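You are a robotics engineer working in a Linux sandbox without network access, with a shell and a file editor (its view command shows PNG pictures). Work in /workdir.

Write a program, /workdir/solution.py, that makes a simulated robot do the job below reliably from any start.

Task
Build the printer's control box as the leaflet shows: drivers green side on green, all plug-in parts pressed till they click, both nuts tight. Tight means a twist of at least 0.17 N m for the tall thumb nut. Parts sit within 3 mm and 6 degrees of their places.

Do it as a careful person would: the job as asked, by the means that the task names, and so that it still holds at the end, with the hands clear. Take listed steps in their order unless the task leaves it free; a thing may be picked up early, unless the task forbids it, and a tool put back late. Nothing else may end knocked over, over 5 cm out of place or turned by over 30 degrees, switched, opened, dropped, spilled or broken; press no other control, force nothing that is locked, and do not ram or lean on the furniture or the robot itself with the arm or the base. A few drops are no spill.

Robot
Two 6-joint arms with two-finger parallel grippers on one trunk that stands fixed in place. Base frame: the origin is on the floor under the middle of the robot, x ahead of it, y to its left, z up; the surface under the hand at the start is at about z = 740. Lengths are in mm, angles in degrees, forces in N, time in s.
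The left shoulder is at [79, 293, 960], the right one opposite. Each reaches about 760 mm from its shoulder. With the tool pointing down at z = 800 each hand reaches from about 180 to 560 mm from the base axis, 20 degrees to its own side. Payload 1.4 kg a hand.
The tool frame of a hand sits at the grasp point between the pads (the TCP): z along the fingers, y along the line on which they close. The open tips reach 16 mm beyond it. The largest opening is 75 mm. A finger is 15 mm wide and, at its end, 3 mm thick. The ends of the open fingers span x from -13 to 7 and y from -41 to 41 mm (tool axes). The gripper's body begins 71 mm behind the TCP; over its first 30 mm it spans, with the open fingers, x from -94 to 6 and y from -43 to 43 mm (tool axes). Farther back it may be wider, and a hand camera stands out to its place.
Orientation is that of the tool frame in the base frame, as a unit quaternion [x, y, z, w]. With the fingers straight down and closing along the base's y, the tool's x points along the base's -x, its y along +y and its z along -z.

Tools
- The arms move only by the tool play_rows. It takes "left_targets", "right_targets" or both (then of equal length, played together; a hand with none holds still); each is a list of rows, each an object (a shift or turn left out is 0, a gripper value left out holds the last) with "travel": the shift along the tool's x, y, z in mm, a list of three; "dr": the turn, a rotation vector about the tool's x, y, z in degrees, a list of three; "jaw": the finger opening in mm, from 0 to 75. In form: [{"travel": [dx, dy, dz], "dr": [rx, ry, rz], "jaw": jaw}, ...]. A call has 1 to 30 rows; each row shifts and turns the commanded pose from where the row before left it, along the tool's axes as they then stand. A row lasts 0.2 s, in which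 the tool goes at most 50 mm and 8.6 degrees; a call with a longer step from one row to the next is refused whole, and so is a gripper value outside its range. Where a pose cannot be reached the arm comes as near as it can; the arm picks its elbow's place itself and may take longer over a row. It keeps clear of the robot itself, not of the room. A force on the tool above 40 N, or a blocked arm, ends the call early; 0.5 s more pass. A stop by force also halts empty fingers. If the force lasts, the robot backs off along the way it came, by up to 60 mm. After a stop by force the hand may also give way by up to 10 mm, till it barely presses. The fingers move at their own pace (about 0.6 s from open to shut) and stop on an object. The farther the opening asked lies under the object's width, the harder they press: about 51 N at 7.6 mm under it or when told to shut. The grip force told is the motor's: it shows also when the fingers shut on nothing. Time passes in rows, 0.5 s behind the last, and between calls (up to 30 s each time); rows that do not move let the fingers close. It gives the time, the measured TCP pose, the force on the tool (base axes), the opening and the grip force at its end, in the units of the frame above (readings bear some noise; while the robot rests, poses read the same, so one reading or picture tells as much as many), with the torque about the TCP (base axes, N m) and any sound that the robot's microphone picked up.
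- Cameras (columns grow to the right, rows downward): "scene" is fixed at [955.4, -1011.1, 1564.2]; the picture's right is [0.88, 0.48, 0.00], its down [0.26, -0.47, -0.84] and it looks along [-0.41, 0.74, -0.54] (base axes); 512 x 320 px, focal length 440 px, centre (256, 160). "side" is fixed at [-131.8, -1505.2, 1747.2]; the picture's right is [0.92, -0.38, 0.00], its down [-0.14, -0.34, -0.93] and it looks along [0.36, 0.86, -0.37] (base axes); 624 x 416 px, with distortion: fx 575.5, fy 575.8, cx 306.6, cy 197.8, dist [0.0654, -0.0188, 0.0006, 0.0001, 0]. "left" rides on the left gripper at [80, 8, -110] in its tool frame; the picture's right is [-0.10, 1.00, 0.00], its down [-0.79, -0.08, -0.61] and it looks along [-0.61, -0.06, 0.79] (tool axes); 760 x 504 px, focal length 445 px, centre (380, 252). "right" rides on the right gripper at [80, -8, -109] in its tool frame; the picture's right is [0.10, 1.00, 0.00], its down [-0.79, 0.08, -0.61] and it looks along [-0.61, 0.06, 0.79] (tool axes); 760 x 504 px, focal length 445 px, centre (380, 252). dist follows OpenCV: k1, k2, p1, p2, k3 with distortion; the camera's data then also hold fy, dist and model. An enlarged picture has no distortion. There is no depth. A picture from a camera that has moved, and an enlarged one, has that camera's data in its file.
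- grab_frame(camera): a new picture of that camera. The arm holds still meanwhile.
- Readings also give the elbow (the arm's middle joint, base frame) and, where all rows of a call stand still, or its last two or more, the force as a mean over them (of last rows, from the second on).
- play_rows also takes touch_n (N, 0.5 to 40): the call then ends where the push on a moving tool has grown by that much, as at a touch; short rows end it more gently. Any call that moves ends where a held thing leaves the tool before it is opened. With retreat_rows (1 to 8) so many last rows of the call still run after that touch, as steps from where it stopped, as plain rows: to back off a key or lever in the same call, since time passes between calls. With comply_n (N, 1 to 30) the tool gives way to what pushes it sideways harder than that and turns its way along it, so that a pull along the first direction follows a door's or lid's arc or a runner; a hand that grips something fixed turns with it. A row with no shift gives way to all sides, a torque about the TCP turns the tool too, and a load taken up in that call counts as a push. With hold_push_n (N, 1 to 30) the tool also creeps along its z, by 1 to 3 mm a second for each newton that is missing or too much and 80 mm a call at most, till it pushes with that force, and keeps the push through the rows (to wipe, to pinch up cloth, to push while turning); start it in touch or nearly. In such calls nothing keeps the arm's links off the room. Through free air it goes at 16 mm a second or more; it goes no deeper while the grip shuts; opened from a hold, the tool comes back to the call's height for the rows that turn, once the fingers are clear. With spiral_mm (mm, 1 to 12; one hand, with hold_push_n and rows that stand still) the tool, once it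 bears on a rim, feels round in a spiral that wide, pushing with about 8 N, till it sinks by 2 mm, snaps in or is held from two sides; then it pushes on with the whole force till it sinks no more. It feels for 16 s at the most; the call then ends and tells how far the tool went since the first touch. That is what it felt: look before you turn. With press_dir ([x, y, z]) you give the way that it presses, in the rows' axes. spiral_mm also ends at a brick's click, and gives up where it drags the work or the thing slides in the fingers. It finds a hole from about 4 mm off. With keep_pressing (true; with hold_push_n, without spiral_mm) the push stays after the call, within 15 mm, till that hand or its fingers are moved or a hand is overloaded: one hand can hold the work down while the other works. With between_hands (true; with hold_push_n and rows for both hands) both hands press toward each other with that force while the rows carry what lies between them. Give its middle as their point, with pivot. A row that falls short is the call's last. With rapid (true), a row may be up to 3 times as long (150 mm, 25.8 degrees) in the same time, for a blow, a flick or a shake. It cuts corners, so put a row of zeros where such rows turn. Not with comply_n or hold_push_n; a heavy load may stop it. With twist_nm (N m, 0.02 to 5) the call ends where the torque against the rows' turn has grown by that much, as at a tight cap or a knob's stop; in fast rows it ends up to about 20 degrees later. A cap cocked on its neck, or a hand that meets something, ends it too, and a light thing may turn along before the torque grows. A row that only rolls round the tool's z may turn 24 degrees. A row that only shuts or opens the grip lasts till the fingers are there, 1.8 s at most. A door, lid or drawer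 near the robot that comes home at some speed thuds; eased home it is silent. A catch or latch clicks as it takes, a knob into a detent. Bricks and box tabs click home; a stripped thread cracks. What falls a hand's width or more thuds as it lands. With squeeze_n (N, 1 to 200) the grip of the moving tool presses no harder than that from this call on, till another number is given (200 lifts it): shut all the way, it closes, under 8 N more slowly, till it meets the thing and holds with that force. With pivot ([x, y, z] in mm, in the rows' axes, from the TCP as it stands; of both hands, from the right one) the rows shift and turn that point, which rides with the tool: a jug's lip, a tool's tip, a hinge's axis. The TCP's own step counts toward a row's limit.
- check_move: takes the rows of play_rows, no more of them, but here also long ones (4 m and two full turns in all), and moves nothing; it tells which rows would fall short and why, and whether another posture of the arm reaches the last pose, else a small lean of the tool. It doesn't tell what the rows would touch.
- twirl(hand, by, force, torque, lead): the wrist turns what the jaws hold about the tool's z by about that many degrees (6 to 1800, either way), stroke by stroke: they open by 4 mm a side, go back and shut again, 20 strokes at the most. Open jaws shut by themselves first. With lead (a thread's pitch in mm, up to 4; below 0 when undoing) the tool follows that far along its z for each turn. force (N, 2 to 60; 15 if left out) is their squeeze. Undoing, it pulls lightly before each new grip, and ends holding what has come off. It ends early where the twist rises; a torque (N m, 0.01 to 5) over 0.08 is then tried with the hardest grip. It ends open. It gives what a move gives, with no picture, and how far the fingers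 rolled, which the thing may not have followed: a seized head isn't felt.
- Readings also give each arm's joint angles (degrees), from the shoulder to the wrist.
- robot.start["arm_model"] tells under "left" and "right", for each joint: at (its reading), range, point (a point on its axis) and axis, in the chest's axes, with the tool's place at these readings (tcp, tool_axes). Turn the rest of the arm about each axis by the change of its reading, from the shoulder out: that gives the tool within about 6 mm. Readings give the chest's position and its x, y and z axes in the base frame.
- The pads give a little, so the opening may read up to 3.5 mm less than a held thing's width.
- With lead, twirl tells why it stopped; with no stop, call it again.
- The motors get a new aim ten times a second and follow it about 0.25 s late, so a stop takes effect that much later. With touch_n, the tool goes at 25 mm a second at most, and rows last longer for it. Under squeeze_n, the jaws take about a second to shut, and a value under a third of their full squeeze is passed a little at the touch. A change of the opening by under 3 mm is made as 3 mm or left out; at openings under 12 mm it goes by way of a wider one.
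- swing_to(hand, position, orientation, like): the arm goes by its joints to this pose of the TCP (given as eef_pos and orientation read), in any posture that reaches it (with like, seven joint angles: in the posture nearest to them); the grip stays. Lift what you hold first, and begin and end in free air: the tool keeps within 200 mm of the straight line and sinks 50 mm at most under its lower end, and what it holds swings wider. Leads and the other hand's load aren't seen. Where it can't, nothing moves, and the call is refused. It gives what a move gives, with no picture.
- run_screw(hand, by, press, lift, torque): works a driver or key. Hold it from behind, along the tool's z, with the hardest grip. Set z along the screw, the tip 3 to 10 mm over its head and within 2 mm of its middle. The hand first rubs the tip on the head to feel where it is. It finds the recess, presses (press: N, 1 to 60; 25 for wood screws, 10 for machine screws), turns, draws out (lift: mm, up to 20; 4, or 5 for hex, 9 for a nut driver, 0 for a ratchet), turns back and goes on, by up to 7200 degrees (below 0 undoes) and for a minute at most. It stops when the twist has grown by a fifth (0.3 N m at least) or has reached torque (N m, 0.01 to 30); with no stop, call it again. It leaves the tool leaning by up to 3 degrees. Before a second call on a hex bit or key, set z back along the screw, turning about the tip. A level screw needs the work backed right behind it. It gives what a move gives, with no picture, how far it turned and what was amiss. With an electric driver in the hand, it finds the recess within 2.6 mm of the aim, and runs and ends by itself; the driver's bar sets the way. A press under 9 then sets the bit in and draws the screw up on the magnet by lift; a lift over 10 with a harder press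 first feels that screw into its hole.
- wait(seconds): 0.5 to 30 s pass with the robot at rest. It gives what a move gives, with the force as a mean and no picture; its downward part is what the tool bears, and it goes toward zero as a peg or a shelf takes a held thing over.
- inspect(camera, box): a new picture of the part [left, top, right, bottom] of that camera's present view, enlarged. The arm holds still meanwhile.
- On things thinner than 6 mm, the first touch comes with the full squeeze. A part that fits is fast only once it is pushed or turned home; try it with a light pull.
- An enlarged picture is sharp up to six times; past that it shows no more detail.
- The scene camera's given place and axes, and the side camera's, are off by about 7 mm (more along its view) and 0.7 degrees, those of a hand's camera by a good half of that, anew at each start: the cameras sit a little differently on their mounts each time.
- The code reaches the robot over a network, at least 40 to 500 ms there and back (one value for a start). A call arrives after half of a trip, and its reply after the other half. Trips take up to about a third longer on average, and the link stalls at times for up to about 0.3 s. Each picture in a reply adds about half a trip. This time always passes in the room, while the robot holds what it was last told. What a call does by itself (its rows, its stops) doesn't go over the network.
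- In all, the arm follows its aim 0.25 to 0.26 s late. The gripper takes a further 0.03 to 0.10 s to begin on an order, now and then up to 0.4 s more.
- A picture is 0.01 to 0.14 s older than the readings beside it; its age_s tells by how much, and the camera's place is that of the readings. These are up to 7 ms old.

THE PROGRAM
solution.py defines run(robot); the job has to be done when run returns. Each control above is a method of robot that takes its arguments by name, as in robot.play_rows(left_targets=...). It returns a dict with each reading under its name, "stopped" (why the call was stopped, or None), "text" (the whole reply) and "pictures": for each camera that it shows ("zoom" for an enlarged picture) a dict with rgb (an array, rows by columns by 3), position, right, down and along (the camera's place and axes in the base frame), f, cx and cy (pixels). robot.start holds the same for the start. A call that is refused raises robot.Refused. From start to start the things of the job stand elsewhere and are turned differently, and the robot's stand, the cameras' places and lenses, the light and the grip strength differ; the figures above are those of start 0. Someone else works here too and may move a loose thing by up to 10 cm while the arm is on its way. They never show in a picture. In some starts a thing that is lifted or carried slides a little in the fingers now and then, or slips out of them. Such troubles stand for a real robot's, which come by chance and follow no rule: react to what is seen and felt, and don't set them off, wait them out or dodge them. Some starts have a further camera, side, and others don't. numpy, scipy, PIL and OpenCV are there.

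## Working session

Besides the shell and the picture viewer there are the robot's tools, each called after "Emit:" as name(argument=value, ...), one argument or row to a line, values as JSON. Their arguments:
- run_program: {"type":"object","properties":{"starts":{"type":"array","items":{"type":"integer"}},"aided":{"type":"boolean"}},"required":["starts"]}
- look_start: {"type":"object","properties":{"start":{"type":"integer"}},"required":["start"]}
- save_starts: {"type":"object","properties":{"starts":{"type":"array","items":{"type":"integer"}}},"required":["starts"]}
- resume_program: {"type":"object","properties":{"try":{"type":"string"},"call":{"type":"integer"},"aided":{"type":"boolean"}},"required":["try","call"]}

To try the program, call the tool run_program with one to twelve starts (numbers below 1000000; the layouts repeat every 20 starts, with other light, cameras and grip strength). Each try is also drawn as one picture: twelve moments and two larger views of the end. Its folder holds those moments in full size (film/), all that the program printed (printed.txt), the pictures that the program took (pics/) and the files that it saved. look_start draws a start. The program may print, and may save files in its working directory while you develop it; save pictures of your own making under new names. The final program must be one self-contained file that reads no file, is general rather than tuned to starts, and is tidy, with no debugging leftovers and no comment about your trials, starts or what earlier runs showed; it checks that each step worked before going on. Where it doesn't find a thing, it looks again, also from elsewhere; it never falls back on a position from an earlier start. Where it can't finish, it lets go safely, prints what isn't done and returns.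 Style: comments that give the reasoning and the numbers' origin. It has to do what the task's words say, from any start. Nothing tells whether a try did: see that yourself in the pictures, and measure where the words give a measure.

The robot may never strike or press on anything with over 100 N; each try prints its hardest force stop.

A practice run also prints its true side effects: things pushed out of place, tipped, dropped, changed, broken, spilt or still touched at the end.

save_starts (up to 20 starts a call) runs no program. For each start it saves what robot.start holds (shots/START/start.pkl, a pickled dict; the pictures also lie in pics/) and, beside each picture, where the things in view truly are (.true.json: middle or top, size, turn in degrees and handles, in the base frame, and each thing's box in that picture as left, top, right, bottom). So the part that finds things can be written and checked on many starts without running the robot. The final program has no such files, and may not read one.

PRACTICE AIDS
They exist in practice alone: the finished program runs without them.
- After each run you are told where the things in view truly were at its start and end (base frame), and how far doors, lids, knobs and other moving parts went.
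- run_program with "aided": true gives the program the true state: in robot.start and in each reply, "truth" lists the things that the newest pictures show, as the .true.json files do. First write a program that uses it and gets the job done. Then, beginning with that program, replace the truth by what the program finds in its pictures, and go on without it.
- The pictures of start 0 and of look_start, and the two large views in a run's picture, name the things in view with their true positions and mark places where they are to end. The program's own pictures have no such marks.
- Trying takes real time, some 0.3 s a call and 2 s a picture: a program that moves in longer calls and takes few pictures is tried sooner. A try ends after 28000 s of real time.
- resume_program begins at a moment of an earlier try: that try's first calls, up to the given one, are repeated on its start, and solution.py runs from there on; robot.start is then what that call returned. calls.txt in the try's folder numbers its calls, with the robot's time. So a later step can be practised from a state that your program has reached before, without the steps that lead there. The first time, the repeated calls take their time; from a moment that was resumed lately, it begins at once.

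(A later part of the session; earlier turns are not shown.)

```bash
cd /workdir && cat src/10_geometry.py src/20_arm.py
```

```text
import contextlib
import functools
import itertools

import cv2
import numpy as np
from numpy.linalg import inv, norm
from scipy.optimize import least_squares
from scipy.spatial import ConvexHull
from scipy.spatial.transform import Rotation


# ---------------------------------------------------------------------------
# Poses: 4 x 4 matrices, millimetres and degrees
# ---------------------------------------------------------------------------

X, Y, Z = np.eye(3)


def unit(v):
    return np.asarray(v, float) / max(norm(v), 1e-9)


def over(values, limit):
    return np.maximum(values - limit, 0)


def turn(vector):
    """Rotation matrix of a rotation vector."""
    return cv2.Rodrigues(np.radians(np.asarray(vector, float)))[0]


def turn_of(R):
    """Rotation vector of a rotation matrix or pose."""
    return Rotation.from_matrix(R[:3, :3]).as_rotvec(degrees=True)


def pose(R=None, at=(0, 0, 0)):
    T = np.eye(4)
    if R is not None:
        T[:3, :3] = R[:3, :3]
    T[:3, 3] = at
    return T


def shift(at):
    return pose(None, at)


def spin(vector):
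    return pose(turn(vector))


def carry(T, points):
    return np.asarray(points, float) @ T[:3, :3].T + T[:3, 3]


def stack(turns, places):
    poses = np.tile(np.eye(4), (len(turns), 1, 1))
    poses[:, :3, :3], poses[:, :3, 3] = turns, places
    return poses


def carry_each(poses, points):
    return points @ np.swapaxes(poses[..., :3, :3], -1, -2) + poses[..., None, :3, 3]


def angle(a, b):
    return np.degrees(np.arccos(np.clip(unit(a) @ unit(b), -1, 1)))


def align(a, b):
    """The smallest rotation that takes direction a to direction b."""
    return turn(unit(np.cross(a, b)) * angle(a, b))


def heading(v):
    return np.degrees(np.arctan2(v[1], v[0]))


def blend(A, B, share):
    """The pose that lies this share of the way from A to B."""
    return pose(A[:3, :3] @ turn(share * turn_of(inv(A) @ B)),
                A[:3, 3] + share * (B[:3, 3] - A[:3, 3]))


def gap(A, B):
    """Distance and angle between two poses."""
    return norm(A[:3, 3] - B[:3, 3]), norm(turn_of(inv(A) @ B))


# ---------------------------------------------------------------------------
# Kinematics
# ---------------------------------------------------------------------------

TABLE = 740
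DOWN = np.diag([-1.0, 1.0, -1.0])
# The arms stand on a plate: the x of its front, and the z of its underside and top.
PLATE = 152, 800, 848


class Arm:
    """One arm, with the lengths and ranges of robot.start["arm_model"]; side is 1 (left) or -1.

    The readings miss the true pose by some degrees. That is taken as an offset in each joint
    and a shift of the arm's foot, which calibrate() finds from pictures.
    """

    SHOULDER, UPPER, FORE, KINK, WRIST = 20, 264, 245, 60, 74
    TOOL = np.array([44, 0, 166.3])
    # The elbow stays 20 degrees (8 mm) short of straight and the fifth joint 15 short of its ends,
    # since the tool is hard to steer there. The first joint keeps the arm ahead of the mast.
    LOW = np.array([-85, -88, 34, -88, 17, -118])
    HIGH = np.array([78, 118, 175, 88, 163, 118])
    # The robot keeps balls like these (x, y, z, radius) round camera, wrist, body and fingertips off itself.
    # They, the plate and the radii in clearance() are fitted to what check_move refuses.
    BALLS = np.array([[84, 0, -121, 33], [-43, 0, -200, 47], [-54, 0, -110, 50]] + [
        [x, side * y, z, radius] for side in (1, -1)
        for x, y, z, radius in ((-82, 48, -62, 32), (-44, 44, -45, 34), (-9, 45, -55, 35), (-2, 35, 5, 26))])
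    HULL = BALLS[:, :3]

    def __init__(self, side):
        self.side, self.foot = side, np.array([60, 300 * side, 960.0])
        self.offsets, self.foot_shift = np.zeros(6), np.zeros(3)

    def forward(self, q):
        """The pose that is read at these joint angles."""
        R, at = np.eye(3), self.foot
        for vector, link in ((-self.side * q[0] * Z, self.SHOULDER * X), (q[1] * Y, self.UPPER * Z),
                             ((q[2] - 90) * Y, self.FORE * X + self.KINK * Z), (q[3] * Y, self.WRIST * X)):
            R = R @ turn(vector)
            at = at + R @ link
        R = R @ turn(self.side * (q[4] - 90) * Z) @ turn(-self.side * q[5] * X) @ turn(90 * Y)
        return pose(R, at + R @ self.TOOL)

    def inverse(self, T):
        """Joint angles for a read pose, or a stack of them; beyond reach the elbow comes out straight."""
        wrist = T[..., :3, 3] - T[..., :3, :3] @ self.TOOL - self.foot
        swing = np.arctan2(wrist[..., 1], wrist[..., 0])
        out = np.stack([np.cos(swing), np.sin(swing), 0 * swing], -1)
        y, z = (((v * out).sum(-1), (v * np.cross(Z, out)).sum(-1), v[..., 2])
                for v in (T[..., :3, 1], T[..., :3, 2]))
        yaw = np.arcsin(np.clip(z[1], -1, 1))
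        pitch = (np.arctan2(-z[2], z[0]) + np.pi / 2) % (2 * np.pi) - np.pi / 2
        cos, sin = np.cos(pitch), np.sin(pitch)
        roll = np.arctan2(sin * y[0] + cos * y[2], np.cos(yaw) * y[1] - np.sin(yaw) * (cos * y[0] - sin * y[2]))
        far = (wrist * out).sum(-1) - self.SHOULDER - self.WRIST * cos
        high = wrist[..., 2] + self.WRIST * sin
        a, b, c = self.UPPER, np.hypot(self.FORE, self.KINK), np.hypot(far, high)
        lean = np.arctan2(far, high) - np.arccos(np.clip((a * a + c * c - b * b) / (2 * a * c), -1, 1))
        bend = np.arccos(np.clip((c * c - a * a - b * b) / (2 * a * b), -1, 1)) + np.arctan2(self.KINK, self.FORE)
        return np.degrees(np.stack([-self.side * swing, lean, bend, pitch - lean - bend + np.pi / 2,
                                    np.pi / 2 + self.side * yaw, -self.side * roll], -1))

    def true_pose(self, q):
        return shift(self.foot_shift) @ self.forward(q + self.offsets)

    def joints(self, T):
        """The joint readings at which the tool truly has pose T."""
        return self.inverse(shift(-self.foot_shift) @ T) - self.offsets

    def nearest(self, T):
        """The joints within their ranges that come nearest to T: the TCP keeps its place, the attitude gives way."""
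        def misses(q):
            off = inv(T) @ self.true_pose(q)
            return np.r_[off[:3, 3], turn_of(off) / 3]

        wanted, bounds = self.joints(T), (self.LOW - [0, 0, 2, 0, 6, 0], self.HIGH + [0, 0, 0, 0, 6, 0])
        q = np.clip(wanted, *bounds)
        return q if (q == wanted).all() else least_squares(misses, q, bounds=bounds, method='dogbox', max_nfev=8).x

    def placed(self, q, at):
        """The pose with the TCP at this point, and the tool standing to the arm's plane as at these joints."""
        T = self.true_pose(q)
        old, new = (turn(self.side * q[0] * Z) @ (point - self.foot) for point in (T[:3, 3], at))
        swing = heading(new) - np.degrees(np.arcsin(np.clip(old[1] / norm(new[:2]), -1, 1)))
        return pose(turn(swing * Z) @ T[:3, :3], at)

    def clearance(self, T):
        """How far the hand at this pose, or at each of a stack, is from the plate, the shoulder and the upper arm."""
        swing, lean = np.moveaxis(np.radians(self.joints(T)[..., None, :2] * [-self.side, 1]), -1, 0)
        out = np.stack([np.cos(swing), np.sin(swing), 0 * swing], -1)
        upper = np.sin(lean)[..., None] * out + np.cos(lean)[..., None] * Z
        balls = carry_each(T, self.HULL)
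        x, z = balls[..., 0] - PLATE[0], np.maximum(PLATE[1] - balls[..., 2], balls[..., 2] - PLATE[2])
        gaps = [np.where((x > 0) & (z > 0), np.hypot(x, z), np.maximum(x, z))]
        for start, way, length, radius in ((self.foot, -Z, 80, 45), (self.foot + self.SHOULDER * out, upper, self.UPPER, 35)):
            along = np.clip(((balls - start) * way).sum(-1, keepdims=True), 0, length)
            gaps.append(norm(balls - start - along * way, axis=-1) - radius)
        return (np.min(gaps, axis=0) - self.BALLS[:, 3]).min(-1)

    def cleared(self, T, least):
        """T, shifted in small steps until the hand has this much clearance."""
        for _ in range(20):
            if self.clearance(T) >= least:
                break
            poses = np.array([shift(5 * way) @ T for way in (X, Y, -Y, Z)])
            T = poses[self.clearance(poses).argmax()]
        return T

    def line(self, A, B):
        """Poses from A to B: straight, but no nearer to the robot's body than at the ends."""
        least = min(self.clearance(A), self.clearance(B), 12) - 0.1
        return [self.cleared(blend(A, B, share), least) for share in np.linspace(0, 1, int(gap(A, B)[0] / 25) + 2)[1:]]

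    def room(self, T):
        """How many degrees the tightest joint has left at this true pose; below 0 it is out of reach.
        A degree is worth about 3 mm, and so the hand's clearance counts too."""
        q = self.joints(T)
        return np.minimum(np.minimum(q - self.LOW, self.HIGH - q).min(-1), 1.5 + self.clearance(T) / 3)


def calibrate(sightings):
    """Fit both arms' errors to sightings (arm, joints, pose in the tool's frame) of one resting thing.

    Returns how far (mm) each sighting then lies from the others.
    """
    arms = list(dict.fromkeys(arm for arm, _, _ in sightings))
    arm, q, seen = sightings[0]
    start = arm.true_pose(q) @ seen

    def misses(x):
        thing, rows, doubts = start @ shift(x[:3]) @ spin(x[3:6]), [], []
        for arm, values in zip(arms, x[6:].reshape(-1, 9)):
            arm.offsets, arm.foot_shift = values[:6], values[6:]
            # The light wrist joints err most, and with the tool down the TCP is read within some mm.
            plain = pose(DOWN, arm.foot + [350, -100 * arm.side, -160])
            doubts += [arm.offsets / [1, 1, 1, 4, 4, 4], (arm.true_pose(arm.inverse(plain)) - plain)[:3, 3] / 4]
        for arm, q, seen in sightings:
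            off = inv(thing) @ arm.true_pose(q) @ seen
            rows.append(np.r_[off[:3, 3] / 1.2, turn_of(off) / 0.4])
        return np.concatenate(rows + doubts)

    x = least_squares(misses, np.zeros(6 + 9 * len(arms))).x
    x = least_squares(misses, x, loss='cauchy', f_scale=2).x
    return 1.2 * norm(misses(x)[:6 * len(sightings)].reshape(-1, 6)[:, :3], axis=1)
```

```bash
cd /workdir && cat src/30_shape.py src/40_vision.py
```

```text
# ---------------------------------------------------------------------------
# Shapes: unions of convex, coloured solids
# ---------------------------------------------------------------------------

COLOURS = 12
BLUE, PURPLE, GREEN, TEAL, ORANGE, RED, GOLD, BLACK, GREY, UNKNOWN, GLARE, OLIVE = range(COLOURS)


def box(colour, x, y, z, bevel=0):
    """A box; each extent is (from, to), or a width that is centred on 0. A bevel stands for round edges."""
    spans = [(-e / 2, e / 2) if np.isscalar(e) else e for e in (x, y, z)]
    corners = np.array(list(itertools.product(*spans)), float)
    if bevel:
        inward = bevel * np.sign(corners.mean(0) - corners)
        corners = np.vstack([corners + inward * (1 - axis) for axis in (X, Y, Z)])
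    return colour, corners


def rod(colour, x, y, *rings, sides=16):
    """An upright round solid through rings of (diameter, z)."""
    a = np.linspace(0, 2 * np.pi, sides, endpoint=False)
    return colour, np.vstack([np.c_[x + d / 2 * np.cos(a), y + d / 2 * np.sin(a), 0 * a + z]
                              for d, z in rings])


def around(middle, width):
    return middle - width / 2, middle + width / 2


class Shape:
    """Solids as half spaces (for rays and clearances) and as points on their edges (for fitting).

    sheen lists (colour, other colour that it may take on by mirroring); that counts 0.7 as much.
    """

    def __init__(self, solids, step=1.0, upright=False, sheen=()):
        self.solids, self.upright, self.tints = solids, upright, np.eye(COLOURS, dtype=np.float32)
        for pair in sheen:
            self.tints[pair] = 0.7
        planes, colours, self.first, marks = [], [], [], []
        for colour, corners in solids:
            hull = ConvexHull(corners)
            _, keep, face = np.unique(hull.equations.round(4) + 0.0, axis=0,
                                      return_index=True, return_inverse=True)
            face = face.ravel() + len(planes)
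            self.first.append(len(planes))
            planes += list(hull.equations[keep])
            colours += [colour] * len(keep)
            for i, k in itertools.product(range(len(face)), range(3)):
                j = hull.neighbors[i, k]
                if i < j and face[i] != face[j]:
                    a, b = corners[np.delete(hull.simplices[i], k)]
                    length = norm(b - a)
                    n = max(1, round(length / step))
                    marks += [[*(a + (b - a) * (m + 0.5) / n), *(b - a) / length,
                               face[i], face[j], min(1, length / step)] for m in range(n)]
        self.planes = np.array(planes, np.float32)
        self.colours = np.array(colours + [UNKNOWN])
        self.owner = np.searchsorted(self.first, np.arange(len(planes)), side='right') - 1
        marks = np.array(marks)
        self.points, self.tangents, self.weights = marks[:, :3], marks[:, 3:6], marks[:, 8]
        self.faces = marks[:, 6:8].astype(int)
        self.corners = np.vstack([corners for _, corners in solids])
        self.middle = (self.corners.min(0) + self.corners.max(0)) / 2
        self.radius = norm(self.corners - self.middle, axis=1).max()

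    def cast(self, origin, rays):
        """For each ray the distance (in ray lengths) to the first face and its number, -1 for none."""
        slope = self.planes[:, :3] @ np.asarray(rays, np.float32).T
        slope[slope == 0] = 1e-9
        t = -(self.planes @ np.float32([*origin, 1]))[:, None] / slope
        entry = np.where(slope < 0, t, -np.inf)
        near = np.maximum.reduceat(entry, self.first)
        far = np.minimum.reduceat(np.where(slope > 0, t, np.inf), self.first)
        near[(near > far) | (near <= 0)] = np.inf
        solid, depth = near.argmin(0), near.min(0)
        face = np.where(self.owner[:, None] == solid, entry, -np.inf).argmax(0)
        return depth, np.where(np.isfinite(depth), face, -1)

    def clearance(self, points):
        """How far each point lies outside the shape (a lower bound; below 0 inside)."""
        height = self.planes[:, :3] @ np.float32(points).T + self.planes[:, 3:]
        return np.maximum.reduceat(height, self.first).min(0)

    def edges(self, eye, pixel):
        """The edge points that show from eye: their numbers, the colours on both sides, and which
        side is the brighter (+1 the second, -1 the first, 0 not known).

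        The sides are told by two rays, 1.5 pixels (of this angle, in radians) either way. The light
        comes from above, so on an upright shape a top is brighter than a wall of the same colour.
        """
        rays = self.points - eye
        normals = self.planes[self.faces, :3]
        facing = np.einsum('nkj,nj->nk', normals, rays) < 0
        sharp = np.einsum('nj,nj->n', normals[:, 0], normals[:, 1]) < 0.6
        ids = np.flatnonzero(facing.any(1) & (sharp | ~facing.all(1)))
        rays = rays[ids]
        side = np.cross(rays, self.tangents[ids])
        side *= (1.5 * pixel * norm(rays, axis=1) / (norm(side, axis=1) + 1e-9))[:, None]
        depth, face = self.cast(eye, np.vstack([rays, rays - side, rays + side]))
        depth, face = depth.reshape(3, -1), face.reshape(3, -1)
        one, other = self.colours[face[1]], self.colours[face[2]]
        flush = (one == other) & (np.abs(self.planes[face[1]] - self.planes[face[2]]).max(1) < 0.05)
        shows = (depth[0] > 1 - 0.15 / norm(rays, axis=1)) & ~flush
        top = self.planes[face, 2] > 0.9
        brighter = (top[2] * 1 - top[1]) * (one == other) * (face[1:] >= 0).all(0) * self.upright
        return ids[shows], one[shows], other[shows], brighter[shows]


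# ---------------------------------------------------------------------------
# Pictures and the fitting of shapes to them
# ---------------------------------------------------------------------------

# Hue, its tolerance and the least saturation of the parts' colours, as the hand cameras show them.
HUES = {BLUE: (218, 20, 0.50), PURPLE: (272, 26, 0.24), GREEN: (138, 30, 0.30), TEAL: (178, 18, 0.3),
        ORANGE: (22, 11, 0.55), RED: (5, 19, 0.3), GOLD: (44, 13, 0.38), OLIVE: (100, 42, 0.3)}
# Black and grey tell less than a bright colour does, since shadows and the table look like them.
TELLING = np.float32([1] * BLACK + [0.3, 0.3, 0, 0, 0])
# Card, hood and case have a larger radius than this, the other parts a smaller one.
LARGE = 50
# A true fit mostly scores more than SURE. Light alone moves a score by less than CLEARLY.
SURE, CLEARLY = 1.15, 0.3


def ramp(value, low, high):
    return np.clip((value - low) / (high - low), 0, 1)


def colour_scores(rgb):
    """How well (0 to 1) each pixel fits each of the colours; the last axis counts the colours."""
    flat = np.float32(rgb).reshape(-1, 1, 3)
    hue, _, value = cv2.cvtColor(flat / 255, cv2.COLOR_RGB2HSV).reshape(-1, 3).T
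    value = value * 255
    # The constant keeps the grain of dark pixels from passing for colour.
    strength = (value - flat.reshape(-1, 3).min(1)) / (value + 8)
    scores = np.ones((len(hue), COLOURS), np.float32)
    for colour, (middle, width, least) in HUES.items():
        off = np.abs((hue - middle + 180) % 360 - 180)
        scores[:, colour] = ramp(off, 1.3 * width, 0.7 * width) * ramp(strength, 0.65 * least, 1.1 * least)
    scores[:, GREY] = ramp(strength, 0.42, 0.22)
    scores[:, BLACK] = np.maximum(scores[:, GREY], ramp(value, 40, 20)) * ramp(value, 150, 70)
    # The card's board and the hood's top may mirror the lamp, which bleaches them.
    scores[:, GLARE] = ramp(value, 130, 180) * ramp(strength, 0.4, 0.3) * (1 - scores[:, GREEN:TEAL + 1].max(1))
    return scores.reshape(*np.shape(rgb)[:-1], COLOURS)


def white_of(rgb):
    """A camera's colour cast, from the nearly grey pixels (table, boards, walls) of one of its pictures."""
    pixels = np.float32(rgb[::4, ::4]).reshape(-1, 3)
    pixels = pixels[(pixels.min(1) > 0.7 * pixels.max(1)) & (pixels.max(1) > 50) & (pixels.max(1) < 245)]
    return np.median(pixels / pixels.mean(1, keepdims=True), axis=0) if len(pixels) else np.ones(3)


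class View:
    """A picture with its lens; all points are in the camera's frame (right, down, along)."""

    def __init__(self, picture, white):
        self.picture, self.f, self.centre = picture, picture['f'], np.array([picture['cx'], picture['cy']])
        rgb = np.float32(picture['rgb']) / np.float32(white)
        # An enlarged picture may lie all in shade; brighten it.
        gain = np.clip(170 / np.percentile(rgb[::8, ::8].max(2), 85), 1, 2.2)
        self.levels = [cv2.GaussianBlur(rgb * np.float32(gain), (0, 0), 0.7)]
        for _ in range(4):
            self.levels.append(cv2.pyrDown(self.levels[-1]))
        self.size = np.array(picture['rgb'].shape[1::-1])

    def pixel(self, points):
        points = np.asarray(points)
        return points[..., :2] / np.maximum(points[..., 2:], 1) * self.f + self.centre

    def ray(self, pixels):
        flat = (np.asarray(pixels, float) - self.centre) / self.f
        return np.concatenate([flat, np.ones_like(flat[..., :1])], -1)

    def holds(self, pixels, margin=3):
        return ((pixels > margin) & (pixels < self.size - margin)).all(-1)

    def colours(self, pixels, spacing=1.0):
        """Colours on a grid of pixels, smoothed to suit the grid's spacing."""
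        level = int(np.clip(np.log2(max(spacing, 1)) + 0.3, 0, 4))
        grid = np.float32((pixels - 0.5) / 2 ** level)
        return cv2.remap(self.levels[level], grid, None, cv2.INTER_LINEAR, borderMode=cv2.BORDER_REPLICATE)


def hidden(points, blockers):
    """Which points (camera frame) lie behind one of the blockers, a list of (shape, pose)."""
    behind = np.zeros(len(points), bool)
    for shape, T in blockers:
        back = inv(T)
        behind |= shape.cast(back[:3, 3], points @ back[:3, :3].T)[0] < 1
    return behind


class Outline:
    """The edges of a shape that one view should show, and the search for them in it."""

    REACH = 10

    def __init__(self, shape, T, view, blockers, most=900):
        ids, one, other, brighter = shape.edges(inv(T)[:3, 3], max(1 / view.f, 1 / 1200))
        points = carry(T, shape.points[ids])
        keep = np.flatnonzero(view.holds(view.pixel(points)) & (points[:, 2] > 20))
        keep = keep[::len(keep) // most + 1]
        keep = keep[~hidden(points[keep], blockers)]
        self.view, self.one, self.other, self.brighter = view, one[keep], other[keep], brighter[keep]
        ids, self.tints = ids[keep], shape.tints
        self.points, self.tangents, self.weights = shape.points[ids], shape.tangents[ids], shape.weights[ids]

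    def search(self, T, spread):
        """Each point's offset to its best edge (pixels), that edge's worth, and d(offset)/d(point)."""
        view, k = self.view, self.REACH
        points = carry(T, self.points)
        across = np.cross(points, self.tangents @ T[:3, :3].T)
        across /= norm(across[:, :2], axis=1, keepdims=True) + 1e-9
        spacing = max(1.0, spread / 3.5)
        steps = np.arange(-k - 2, k + 3) * spacing
        rgb = view.colours(view.pixel(points)[:, None] + across[:, None, :2] * steps[:, None], spacing)
        # Square roots even out the contrast of lit and shaded places.
        root = np.sqrt(rgb + 4)
        change = root[:, 3:-1] - root[:, 1:-3]
        contrast = norm(change, axis=2)
        scores, rows = colour_scores(rgb), np.arange(len(points))
        worth = contrast / (contrast + 0.8) * np.where(change.sum(2) * self.brighter[:, None] < 0, 0.15, 1)
        for own, across_it, part in ((self.one, self.other, slice(0, -4)), (self.other, self.one, slice(4, None))):
            fits = np.minimum(np.einsum('nkc,nc->nk', scores[:, part], self.tints[own]), 1)
            # The background may be anything but the bright colour that borders on it.
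            stands_out = (own == UNKNOWN) & (across_it < BLACK)
            fits[stands_out] = 1 - scores[rows, part, across_it][stands_out]
            worth *= 0.15 + 0.85 * fits
        crest = np.zeros(contrast.shape, bool)
        crest[:, 1:-1] = (contrast[:, 1:-1] >= contrast[:, :-2]) & (contrast[:, 1:-1] > contrast[:, 2:])
        worth *= crest
        best = (worth * np.exp(-0.5 * (steps[2:-2] / spread) ** 2)).argmax(1).clip(1, 2 * k - 1)
        a, b, c = (contrast[rows, best + i] for i in (-1, 0, 1))
        offset = (best - k + np.clip((c - a) / (4 * b - 2 * a - 2 * c + 1e-6), -0.5, 0.5)) * spacing
        return offset, worth[rows, best] * self.weights, across * view.f / points[:, 2:]


class Fit:
    """A fitted pose. quality is the mean worth of the shape's edges there, count their number,
    agreement the share of its area that has the right colour."""

    def __init__(self, T, quality, count):
        self.T, self.quality, self.count, self.agreement = T, quality, count, 0

    @property
    def score(self):
        return self.quality + self.agreement


def fit(shape, T, views, spread, blockers=(), doubt=(10, 10), rounds=3):
    """Slide a shape's edges onto the pictures' edges, starting from pose T in the camera's frame.

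    spread is how far (mm) the edges are looked for at first; it halves down to a pixel or two.
    doubt (mm, degrees; one number each, or three each in the shape's axes) ties the pose to T
    where the pictures say little.
    """
    start = T
    stiffness = 1 / np.r_[np.ones(3) * doubt[0], np.radians(np.ones(3) * doubt[1])] ** 2
    finest = 1.5 * norm(carry(T, shape.middle)) / max(view.f for view in views)
    stages = np.geomspace(max(spread, finest), finest, 2 + int(np.log2(max(spread / finest, 1))))
    seen_at = None
    for reach in stages:
        if seen_at is None or max(gap(T, seen_at)) > 2:
            outlines = [o for o in (Outline(shape, T, view, blockers) for view in views) if len(o.points)]
            seen_at = T
        if not outlines:
            return Fit(start, 0, 0)
        for _ in range(rounds):
            rows, offsets, weights, scales = [], [], [], []
            for outline in outlines:
                distance = max(np.median(carry(T, outline.points)[:, 2]), 20)
                pixels = max(reach * outline.view.f / distance, 1.5)
                offset, worth, slope = outline.search(T, pixels)
                slope = slope @ T[:3, :3]
                rows.append(np.c_[slope, np.cross(outline.points - shape.middle, slope)])
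                offsets.append(offset)
                weights.append(worth)
                scales.append(np.full(len(offset), pixels))
            J, offset, worth, scale = (np.concatenate(a) for a in (rows, offsets, weights, scales))
            away = np.r_[carry(inv(T) @ start, shape.middle) - shape.middle, np.radians(turn_of(inv(T) @ start))]
            step = np.zeros(6)
            for _ in range(3):
                # Neighbouring points err alike, so about five of them count as one.
                w = 0.2 * worth / scale ** 2 / (1 + (2 * (offset - J @ step) / scale) ** 2)
                step = np.linalg.solve((J.T * w) @ J + np.diag(stiffness), (J.T * w) @ offset + stiffness * away)
            T = T @ shift(shape.middle + step[:3]) @ spin(np.degrees(step[3:])) @ shift(-shape.middle)
    total = sum(outline.weights.sum() for outline in outlines)
    return Fit(T, (worth * np.exp(-0.5 * (offset / scale) ** 2)).sum() / total, total)


def overlay(shape, T, view, blockers=(), reach=0, cells=64):
    """Lay the shape's colours over the picture and slide them, by up to reach (mm), to where they agree best.

    Returns the pose there, and the share of the area that agrees, less colour that spills over.
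    """
    pixels, middle = view.pixel(carry(T, shape.corners)), carry(T, shape.middle)
    margin = 0.15 * np.ptp(pixels, axis=0).max()
    low, high = np.maximum(pixels.min(0) - margin, 1), np.minimum(pixels.max(0) + margin, view.size - 1)
    if (high - low).min() < 16 or middle[2] < 20:
        return T, 0.0
    cell = np.sqrt(np.prod(high - low)) / cells
    n = int(reach * view.f / middle[2] / cell)
    grid = np.stack(np.meshgrid(*(a + cell * np.arange(-n, (b - a) // cell + 1 + n) for a, b in zip(low, high))), -1)
    scores = colour_scores(view.colours(grid, cell / 2))
    inner = grid[n:grid.shape[0] - n, n:grid.shape[1] - n]
    rays = view.ray(inner).reshape(-1, 3)
    depth, face = shape.cast(inv(T)[:3, 3], rays @ T[:3, :3])
    free = ~hidden(rays * np.minimum(depth, middle[2])[:, None], blockers)
    paint = np.eye(COLOURS, dtype=np.float32)[shape.colours[face]] * free[:, None] * TELLING
    total = max(paint.sum(), 1)
    paint = paint @ shape.tints
    paint[free & (face < 0), max(sorted({*shape.colours} & {*range(BLACK)}), key=paint.sum(0).item)] = -0.5
    paint = paint.reshape(*inner.shape[:2], COLOURS)
    match = sum(cv2.matchTemplate(scores[..., c], paint[..., c], cv2.TM_CCORR)
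                for c in np.flatnonzero(shape.tints[shape.colours].any(0))) / total
    slides = np.stack(np.meshgrid(*[np.arange(-n, n + 1)] * 2), -1).reshape(-1, 2)
    best = (match.ravel() - 0.03 * norm(slides, axis=1) / max(n, 1)).argmax()
    return shift([*slides[best] * cell * middle[2] / view.f, 0]) @ T, max(match.ravel()[best], 0)


def best_fit(shape, starts, views, blockers=(), doubt=(15, 15), spread=None):
    """The best of the fits from several starting poses, by edges and colours together."""
    fits = [fit(shape, T, views, spread or max(1.5, 0.04 * shape.radius), blockers, doubt) for T in starts]
    for found in fits:
        found.agreement = overlay(shape, found.T, views[0], blockers)[1]
    return max(fits, key=lambda found: found.score, default=Fit(np.eye(4), 0, 0))


def retilt(shape, found, views, blockers, lead):
    """A small part looks much alike tilted one way or the other, so try tilts all round the line of sight.
    Another tilt is taken if its score has this lead."""
    middle = carry(found.T, shape.middle)
    axes = [align(Z, middle) @ turn(degrees * Z) @ X for degrees in range(0, 360, 60)]
    starts = [shift(middle) @ spin(degrees * axis) @ shift(-middle) @ found.T for degrees in (18, 36) for axis in axes]
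    other = best_fit(shape, starts, views, blockers)
    return other if other.score > found.score + lead else found


def sweep(shape, T, view, blockers, reach, count=4):
    """A large shape has many edges side by side, and a fit may catch on the wrong ones. So try every shift up
    to reach (mm), at some distances and turns; return the poses with the most edges on the picture's."""
    outline = Outline(shape, T, view, blockers, 400)
    if not len(outline.points):
        return []
    middle = carry(T, outline.points.mean(0))
    cell = 0.7 * view.f / middle[2]
    n = int(reach / 0.7) + 1
    grid = np.stack(np.meshgrid(*(np.arange(size // cell) * cell for size in view.size)), -1)
    root = np.sqrt(view.colours(grid, cell) + 4)
    dx, dy = (cv2.Sobel(root, -1, *order) / 4 for order in ((1, 0), (0, 1)))
    maps = []
    for a in np.arange(8) * np.pi / 8:
        contrast = norm(np.cos(a) * dx + np.sin(a) * dy, axis=2)
        line = np.zeros((3, 3), np.uint8)
        line[1 + round(np.sin(a)), 1 + round(np.cos(a))] = line[1 - round(np.sin(a)), 1 - round(np.cos(a))] = 1
        worth = contrast / (contrast + 0.8) * (contrast >= cv2.dilate(contrast, line))
        maps.append(np.pad(cv2.GaussianBlur(worth, (0, 0), 1), n))
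    windows = np.lib.stride_tricks.sliding_window_view(np.array(maps), (2 * n + 1,) * 2, (1, 2))
    across = np.cross(carry(T, outline.points), outline.tangents @ T[:3, :3].T)
    ways = np.int32(np.round(np.arctan2(across[:, 1], across[:, 0]) * 8 / np.pi)) % 8
    found, steps = [], int(reach / 2.6)
    for farther, yaw in itertools.product(np.arange(-steps, steps + 1) * 1.5, np.arange(-2.4, 2.5, 0.6)):
        P = shift(middle + farther * unit(middle)) @ spin(yaw * T[:3, 2]) @ shift(-middle) @ T
        u, v = np.clip(np.int32(np.round(view.pixel(carry(P, outline.points)) / cell)), 0, np.array(grid.shape[1::-1]) - 1).T
        score = np.tensordot(outline.weights, windows[ways, v, u], 1)
        for peak in np.flatnonzero((score == cv2.dilate(score, np.ones((5, 5)))) & (score > 0.9 * score.max())):
            row, column = divmod(peak, 2 * n + 1)
            found.append((score[row, column], shift([0.7 * (column - n), 0.7 * (row - n), 0]) @ P))
    best = []
    for _, P in sorted(found, key=lambda item: -item[0]):
        if len(best) < count and all(max(gap(P, other)) > 2.5 for other in best):
            best.append(P)
    return best


def track(shape, T, views, blockers, reach, doubt):
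    """Find a shape that is within reach (mm) of pose T and turned about as there; if that fits poorly, look wider."""
    if shape.radius < LARGE:
        slid = overlay(shape, T, views[0], blockers, reach)[0]
        found = best_fit(shape, [slid] if gap(slid, T)[0] < 0.7 else [slid, T], views, blockers, doubt)
        loose = np.min(doubt[1]) >= 8
        return retilt(shape, found, views, blockers, 0.05 if loose else CLEARLY) if loose or found.score < SURE else found
    starts = sweep(shape, T, views[0], blockers, reach) + [fit(shape, T, views, 4, blockers, doubt).T]
    found = best_fit(shape, starts, views, blockers, doubt, spread=1.2)
    if found.quality > 0.42:
        return found
    starts = [P for yaw in (-5, 0, 5) for P in sweep(shape, T @ spin(yaw * Z), views[0], blockers, 14, 2)]
    other = best_fit(shape, starts, views, blockers, doubt, spread=1.2)
    return other if other.quality > found.quality + CLEARLY / 2 else found


def sphere(n):
    """n directions spread evenly (a Fibonacci spiral)."""
    i = np.arange(n)
    z = 1 - (2 * i + 1) / n
    a = i * np.pi * (3 - np.sqrt(5))
    return np.c_[np.sqrt(1 - z * z) * np.cos(a), np.sqrt(1 - z * z) * np.sin(a), z]


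class Templates:
    """Coarse colour maps of a shape from 240 sides (13 degrees apart), to find it in any attitude."""

    CELLS, SLIDE = 28, 7
    SIDES = [align(d, Z) for d in sphere(240)]

    def __init__(self, shape, rolls=24):
        self.shape, self.rolls, self.maps = shape, np.arange(rolls) * 360 / rolls, {}
        self.cell = 2 * shape.radius / self.CELLS
        self.colours = sorted(set(shape.colours) - {GREY, UNKNOWN})

    def side(self, i):
        if i not in self.maps:
            far, R = 12 * self.shape.radius, self.SIDES[i]
            ticks = (np.arange(2 * self.CELLS) + 0.5 - self.CELLS) * self.cell / 2
            rays = np.stack(np.broadcast_arrays(ticks, ticks[:, None], far), -1).reshape(-1, 3)
            colour = self.shape.colours[self.shape.cast(self.shape.middle - far * R[2], rays @ R)[1]]
            fine = (colour == np.array(self.colours)[:, None]) * TELLING[self.colours, None]
            self.maps[i] = np.float32(fine.reshape(-1, self.CELLS, 2, self.CELLS, 2).mean((2, 4)).ravel())
        return self.maps[i]

    def guesses(self, view, place, allowed=None, count=8):
        """The most likely poses near place (camera frame), as (score, pose), best first.

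        allowed tells from a stack of rotations which of them can be.
        """
        ticks = (np.arange(self.CELLS + 2 * self.SLIDE) + 0.5 - self.CELLS / 2 - self.SLIDE) * self.cell
        flat = np.stack(np.broadcast_arrays(ticks, ticks[:, None], 0), -1)
        found = []
        for roll in self.rolls:
            axes = align(Z, place) @ turn(Z * roll)
            turns = axes @ np.array(self.SIDES)
            sides = np.flatnonzero(allowed(turns)) if allowed else np.arange(len(turns))
            if not len(sides):
                continue
            pixels = view.pixel(place + flat @ axes.T)
            scores = colour_scores(view.colours(pixels, self.cell * view.f / norm(place)))[..., self.colours]
            scores = (scores - 0.4) * view.holds(pixels, 0)[..., None]
            windows = np.lib.stride_tricks.sliding_window_view(scores, (self.CELLS,) * 2, (0, 1))
            match = windows.reshape((2 * self.SLIDE + 1) ** 2, -1) @ np.array([self.side(i) for i in sides]).T
            for k in np.argsort(-match.max(0))[:12]:
                row, column = divmod(match[:, k].argmax(), 2 * self.SLIDE + 1)
                middle = place + axes @ [column - self.SLIDE, row - self.SLIDE, 0] * self.cell
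                found.append((match[:, k].max(), pose(turns[sides[k]], middle) @ shift(-self.shape.middle)))
        best = []
        for score, T in sorted(found, key=lambda item: -item[0]):
            if len(best) < count and all(gap(T, other)[1] > 24 for _, other in best):
                best.append((score, T))
        return best
```

```bash
cd /workdir && cat src/50_parts.py
```

```text
# ---------------------------------------------------------------------------
# The gripper and the parts. Sizes that the task doesn't give are measured in enlarged pictures.
# ---------------------------------------------------------------------------

TIP = 16
# A finger's cross sections: z, least x, and the inner and outer y beyond half the opening.
SECTIONS = [(TIP, -4.8, -0.2, 1.9), (14.8, -6.3, -0.2, 2.4), (7, -13.1, 0, 3.8), (-10, -28, 0.5, 6.8),
            (-34.5, -51, 2.4, 17.2), (-58, -94, 5.6, 27.4), (-71, -94, 5.6, 27.4)]


def finger_solids(opening, play=0):
    """Both fingers in the tool's frame; with play, all that they sweep in opening by that much a side."""
    rings = [[[x, opening / 2 + y, z] for x in (least, 5.8 if z == TIP else 6.84 + z / 97) for y in (inner, outer + play)]
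             for z, least, inner, outer in SECTIONS]
    return [(BLACK, np.vstack(rings[a:b]) * [1, side, 1])
            for side in (1, -1) for a, b in ((0, 3), (2, 4), (3, 5), (4, 7))]


@functools.lru_cache(None)
def fingers(opening):
    """The fingers and their rail, as the cameras see them."""
    return Shape(finger_solids(opening) + [box(BLACK, (-94, 16), 150, (-100, -64))], step=2)


@functools.lru_cache(None)
def gripper(opening, play=0):
    """Fingers, body, wrist and camera, for clearances. Its skin is a cloud of points, each with the
    slack that it needs: an error of aim grows with the distance from the fingertips."""
    solids = finger_solids(opening, play) + [box(BLACK, (-94, 6), 86, (-170, -71)),
                                             box(BLACK, (6, 64), 30, (-135, -100)),
                                             box(BLACK, (62, 98), 46, (-128, -92))]
    shape = Shape(solids, step=50)
    skin = [(a + b) / 2 for _, corners in solids for a, b in itertools.combinations_with_replacement(corners, 2)]
    skin = np.array(skin)
    away = norm(skin - TIP * Z, axis=1) - opening / 2
    keep = np.unique((skin / (1.5 + 0.15 * away[:, None])).round() * 1000 + (away[:, None] // 12), axis=0,
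                     return_index=True)[1]
    shape.skin, shape.slack = skin[keep], 0.08 * np.maximum(away[keep] - 10, 0)
    return shape


STAND = Shape([box(BLACK, (-100, PLATE[0]), 860, PLATE[1:])], step=500)


class Grasp:
    """The tool's pose in a part's frame, the part's width there, and how far the fingertips overlap it."""

    def __init__(self, T, width, depth=4, cost=0):
        self.T, self.width, self.depth, self.cost = T, width, depth, cost

    def at(self, T):
        """The same grip, with the tool at another pose."""
        return Grasp(T, self.width, cost=self.cost)

    def likeness(self, other):
        """From 0 to 1: how far the fingers come to the same spots, and from the same side."""
        near = norm(carry(self.T, 12 * Z) - carry(other.T, 12 * Z)) < 4
        return (abs(self.T[:3, 1] @ other.T[:3, 1]) > 0.8) * (near + np.exp(-(gap(self.T, other.T)[1] / 25) ** 2)) / 2


class Kind:
    """What is known of one kind of part. In its own frame it stands as it does when built in.

    colours, area  tell its spot in a picture (mm2).
    grips          are (closing axis, width, point between the pads, how far the tips pass it, cost).
    foot, entry    a corner of what has to find its holes, and how high the part rests if that misses.
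    caught         is how far it has sunk from there once it has surely found them.
    twins, mimics  are turns that change nothing, and turns that change little.
    handed         it would go in either way round, but only one is right.
    bulk           is a coarse shape for clearances.
    lean           is how far (degrees) the tool may lean in setting the part in its place.
    phases         are the turns about its axis in which a lobed, otherwise round part may show.
    least          is the edge quality that a true fit has at the least; more edges, more chance hits.
    """

    def __init__(self, name, solids, colours, area, grips, foot=(0, 0, 0), entry=0, caught=2.7, twins=(), mimics=(),
                 handed=False, bulk=None, lean=33, phases=(0,), least=0.25, **drawing):
        self.name, self.colours, self.area, self.grips = name, colours, area, grips
        self.feet, self.entry = np.array([[x, y, 1] for x in (-1, 1) for y in (-1, 1)]) * foot, entry
        self.twins, self.mimics, self.handed = [np.eye(4), *twins], mimics, handed
        self.caught, self.lean, self.least = caught, lean, least
        self.looks = [Shape([(colour, carry(spin(degrees * Z), corners)) for colour, corners in solids], **drawing)
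                      for degrees in phases]
        self.shape = self.looks[0]
        self.bulk = Shape(bulk or solids, step=3)
        self.templates = Templates(self.shape)
        self.small = bool(self.shape.radius < LARGE)
        # About how high its middle lies over the table; most parts lie on a board of 6 mm.
        self.rise = 6 + min(self.shape.radius / 3, 20)

    def accepts(self, found):
        """Deep shade and glare spoil the colours, so good edges make up for some of those."""
        more = found.quality - self.least
        return more > 0 and found.agreement > 0.48 - min(2 * more, 0.25) and found.count > 20

    def overlap(self, T, width, within):
        """How far the fingertips, with the tool at T, have passed what the part has at both pads,
        which are that wide apart. It is 0 if a pad has nothing within so many millimetres."""
        x, y, z = carry(inv(T), self.bulk.points).T
        pads = [(x < 7.5) & (x > z - 21.5) & (np.abs(side * y - width / 2) < within) for side in (1, -1)]
        return TIP - max(z[pad].min(initial=TIP) for pad in pads)

    def pinched(self, grasp):
        """The grasp as the shut pads leave it: they centre the part and line it up."""
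        T = grasp.T @ shift(12 * Z)
        axis = max((*np.eye(3), *-np.eye(3)), key=lambda axis: axis @ T[:3, 1])
        point = next(point for _, width, point, _, _ in self.grips if width == grasp.width)
        T = pose(align(T[:3, 1], axis) @ T[:3, :3], T[:3, 3] + axis * ((point - T[:3, 3]) @ axis))
        return grasp.at(T @ shift(-12 * Z))

    def grasps(self):
        """Each grip from all sides, 15 degrees apart, where the fingers touch nothing else of the part."""
        found = []
        for (axis, width, point, depth, cost), side, degrees in itertools.product(self.grips, (1, -1), range(0, 360, 15)):
            along = turn(axis * degrees) @ np.roll(axis, 1)
            T = pose(np.c_[np.cross(side * axis, along), side * axis, along], point) @ shift([-1, 0, depth - TIP])
            hand = gripper(width + 1)
            if min(self.bulk.clearance(carry(T, hand.skin + Z)).min(),
                   hand.clearance(carry(inv(T), self.bulk.points) - Z).min()) > 0:
                found.append(Grasp(T, width, depth, cost))
        return found


def flip(axis, height=0):
    """Half a turn about an axis through (0, 0, height)."""
    return shift(height * Z) @ spin(180 * axis) @ shift(-height * Z)


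ROWS = ((-6.35, GREEN), (6.35, BLACK))
BAYS = (-42, -14, 14, 42)
HOLES = list(itertools.product((-59, 59), (-35, 35)))
STUDS = (-86, 86)
# A grip of this cost or more shows the part too poorly for setting it in.
IN_PASSING = 14

# The small parts have their origin where they meet their socket's top.
DRIVER = Kind(
    'motor driver',
    [box(PURPLE, 15.45, 20.3, (2.46, 4.08)), box(BLUE, 12.95, 13.87, (4.1, 6.1))]
    + [box(BLUE, around(2.99 * k, 1), 13.87, (6.1, 16.9)) for k in range(-2, 3)]
    + [box(colour, around(x, 2.75), 20.3, z) for x, colour in ROWS for z in ((0, 2.46), (4.08, 4.64))]
    + [box(GOLD, around(x, 0.73), around(2.54 * (k - 3.5), 0.73), (-6.05, 0)) for x, _ in ROWS for k in range(8)],
    (BLUE, PURPLE), (40, 2000),
    [(X, 12.95, (0, 0, 12), 4, 0), (Y, 13.87, (0, 0, 12), 4, 0), (X, 15.45, (0, 0, 0), 4.5, 0), (Y, 20.3, (0, 0, 0), 4.5, 0)],
    foot=(6.35, 8.9, -6.05), entry=6.05, mimics=[flip(Z)], handed=True,
    bulk=[box(BLUE, 12.95, 13.87, (4.1, 16.9)), box(PURPLE, 15.45, 20.3, (0, 4.6)), box(GOLD, 13.4, 18.5, (-6.05, 0))])

TERMINAL = Kind(
    'terminal block',
    [box(ORANGE, 21.8, 11.1, (0, 14.05), 0.65),
     (ORANGE, np.vstack([box(0, 20.35, 7.1, (-6.55, 0))[1], box(0, 19.3, 6.05, (-7.55, 0))[1][::2]]))]
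    + [box(GREY, around(5.08 * (k - 1.5), 3.44), around(y, 0.2), around(5.53, 5.2)) for k in range(4) for y in (-5.55, 5.55)]
    + [rod(GREY, 5.08 * (k - 1.5), 0, (3.4, 13.95), (3.4, 14.15), sides=12) for k in range(4)],
    (ORANGE,), (60, 1200),
    # Held by its long faces it shows end-on to the camera, which then can't tell well how it leans.
    [(X, 21.8, (0, 0, 9.5), 4, 0), (Y, 11.1, (0, 0, 9.5), 4, 3), (X, 21.8, (0, 0, 0), 4, 0), (Y, 11.1, (0, 0, 0), 4, 4),
     (Z, 21.6, (0, 0, 3.25), 4, IN_PASSING)],
    foot=(9.7, 3, -7.55), entry=7.55, twins=[flip(Z)], mimics=[flip(X, 3.25)],
    bulk=[box(ORANGE, 21.8, 11.1, (0, 14.05)), box(ORANGE, 20.35, 7.1, (-7.55, 0))])

FUSE = Kind(
    'fuse',
    [box(RED, 19, 5, (0, 12.4), 0.4)] + [box(GREY, around(x, 5.3), 0.7, (-6.55, 0)) for x in (-4.68, 4.68)],
    (RED,), (25, 700),
    [(X, 19, (0, 0, 8), 3, 0), (X, 19, (0, 0, 1), 3, 0), (Y, 5, (0, 0, 8.5), 3.5, IN_PASSING), (Y, 5, (0, 0, 1), 3, IN_PASSING + 1),
     (Z, 18.95, (0, 0, 2.9), 3, IN_PASSING + 10)],
    foot=(7.3, 0, -6.55), entry=6.55, caught=1.3, twins=[flip(Z)], mimics=[flip(X, 6.2)],
    bulk=[box(RED, 19, 5, (0, 12.4)), box(GREY, 14.7, 0.7, (-6.55, 0))], least=0.22, sheen=[(GREY, GREEN)])

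# The knob has ten lobes; every other one of them together make a convex solid.
KNOB = np.array([turn((lobe + a) * Z) @ [11.5 + 0.5 * np.cos(np.radians(10 * a)) - bevel, 0, z]
                 for lobe in range(0, 360, 72) for a in (-9, -4, 4, 9) for bevel, z in ((0.5, 31), (0, 31.5), (0, 41), (1, 42))])
NUT = Kind(
    'thumb nut',
    [rod(GOLD, 0, 0, (13, 0), (14, 0.5), (14, 32), sides=24), (GREY, KNOB), (GREY, KNOB @ turn(36 * Z)),
     rod(BLACK, 0, 0, (7, -0.1), (7, 42.1))],
    (GOLD,), (60, 1000),
    [(axis, width, (0, 0, z), depth, 0) for axis in (X, Y) for width, z, depth in ((14, 7, 5), (14, 21, 5), (24, 36, 6))],
    entry=9, caught=1.3, twins=[spin(degrees * Z) for degrees in range(30, 360, 30)], mimics=[spin(12 * Z), spin(24 * Z)],
    bulk=[rod(GOLD, 0, 0, (14, 0), (14, 31), sides=12), rod(GREY, 0, 0, (24, 31), (24, 42), sides=12)],
    phases=(0, -12, 12), sheen=[(GOLD, OLIVE)])

# The card has its origin on top of its board. A thin plate on each socket draws the socket's mouth.
SOCKETS = ([(colour, bay + x, 22, 4.2, 22, 2.5, 20.5) for bay in BAYS for x, colour in ROWS]
           + [(ORANGE, -38, -22, 24.2, 11.2, 22.2, 9.2), (BLACK, 38, -20, 21.3, 7.9, 16.7, 3.2)])
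SOCKET_TOP = 8.5
CARD = Kind(
    'card',
    [box(GREEN, 128, 80, (-1.6, 0))]
    + [box(colour, around(x, w), around(y, d), (0, SOCKET_TOP - 0.06)) for colour, x, y, w, d, _, _ in SOCKETS]
    + [box(colour, around(x, w), around(y, d), (8.3, SOCKET_TOP)) for colour, x, y, _, _, w, d in SOCKETS]
    + [rod(GREY, bay, 22, (6.1, 4.9), (6.1, 5.2)) for bay in BAYS]
    + [box(BLACK, around(3.14 * k, 1.24), around(-12, 19.7), (0, 15.9)) for k in range(-3, 4)]
    + [rod(GREY, x, y, (4.4, -0.1), (4.4, 0.06), sides=12) for x, y in HOLES],
    (GREEN,), (2500, 20000),
    [(X, 20.1, (0, -12, 9), 4, 0), (Y, 19.7, (0, -12, 9), 4, 3)],
    foot=(59, 35, -1.6), entry=6,
    bulk=[box(GREEN, 128, 80, (-1.6, 0)), box(BLACK, 101, around(22, 22), (0, SOCKET_TOP)),
          box(BLACK, 20.1, around(-12, 19.7), (0, 15.9))]
    + [box(colour, around(x, w), around(y, d), (0, SOCKET_TOP)) for colour, x, y, w, d, _, _ in SOCKETS[-2:]],
    lean=48, least=0.3, step=1.5, sheen=[(GREEN, GLARE)])

HOOD = Kind(
    'hood',
    [box(TEAL, 144, 96, (0, 34), 0.6), box(BLACK, 40, 40, (32, 46), 1.4), rod(GREY, 0, 0, (11.6, 45.9), (11.6, 46.1))]
    + [box(BLACK, around(side * x, 2), 60, (33.9, 34.1)) for side in (-1, 1) for x in range(34, 59, 6)]
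    + [rod(TEAL, x, 0, (22, 0), (22, 6), sides=24) for x in STUDS],
    (TEAL,), (4000, 40000),
    [(axis, 40, (0, 0, z), 3, cost + more) for axis, cost in ((X, 0), (Y, 3)) for z, more in ((39, 0), (41.5, 1))],
    foot=(86, 0, 0), entry=15, caught=7.5, twins=[flip(Z)],
    bulk=[box(TEAL, 144, 96, (0, 34)), box(BLACK, 40, 40, (34, 45.5)), box(TEAL, 194, 22, (0, 6))],
    lean=48, least=0.36, step=2, upright=True, sheen=[(TEAL, GLARE)])

# The case has its origin on the table, and is known by its yellow bar.
RIM = 14
CASE = Kind(
    'case',
    [box(GREY, 144, 96, (2, 6)), box(GOLD, 60, (-57, -48), (2, 12), 0.4)]
    + [box(GREY, 144, (45 * s, 48 * s), (6, RIM)) for s in (-1, 1)]
    + [box(GREY, (69 * s, 72 * s), 90, (6, RIM)) for s in (-1, 1)]
    + [box(GREY, (72 * s, 98 * s), 24, (2, RIM)) for s in (-1, 1)]
    + [rod(UNKNOWN, x, 0, (6, RIM), (6, 28), (4, 29)) for x in STUDS]
    + [rod(GREY, x, y, (8, 6), (8, 12)) for x, y in HOLES]
    + [rod(GOLD, x, y, (3.15, 12), (3.15, 16.5), (1.5, 18), sides=12) for x, y in HOLES],
    (GOLD,), (200, 1500),
    [(Y, 24, (x, 0, 9), 4, 0) for x in (-88, 88)],
    bulk=[box(BLACK, 144, (-57, 48), (0, RIM)), box(BLACK, 196, 24, (0, RIM))]
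    + [box(GREY, around(x, 6), 6, (RIM, 29)) for x in STUDS],
    lean=48, least=0.38, step=1.5, upright=True)

# The leaflet's steps in their order: which part goes on which, and its seat there.
CARD_SEAT, HOOD_SEAT, NUT_SEATS = shift(13.6 * Z), shift(RIM * Z), [shift([x, 0, 6]) for x in STUDS]
STEPS = ([(CARD, CASE, CARD_SEAT)]
         + [(DRIVER, CARD, shift([bay, 22, SOCKET_TOP])) for bay in BAYS]
         + [(TERMINAL, CARD, shift([-38, -22, SOCKET_TOP])), (FUSE, CARD, shift([38, -20, SOCKET_TOP]))]
         + [(HOOD, CASE, HOOD_SEAT)]
         + [(NUT, HOOD, seat) for seat in NUT_SEATS])
```

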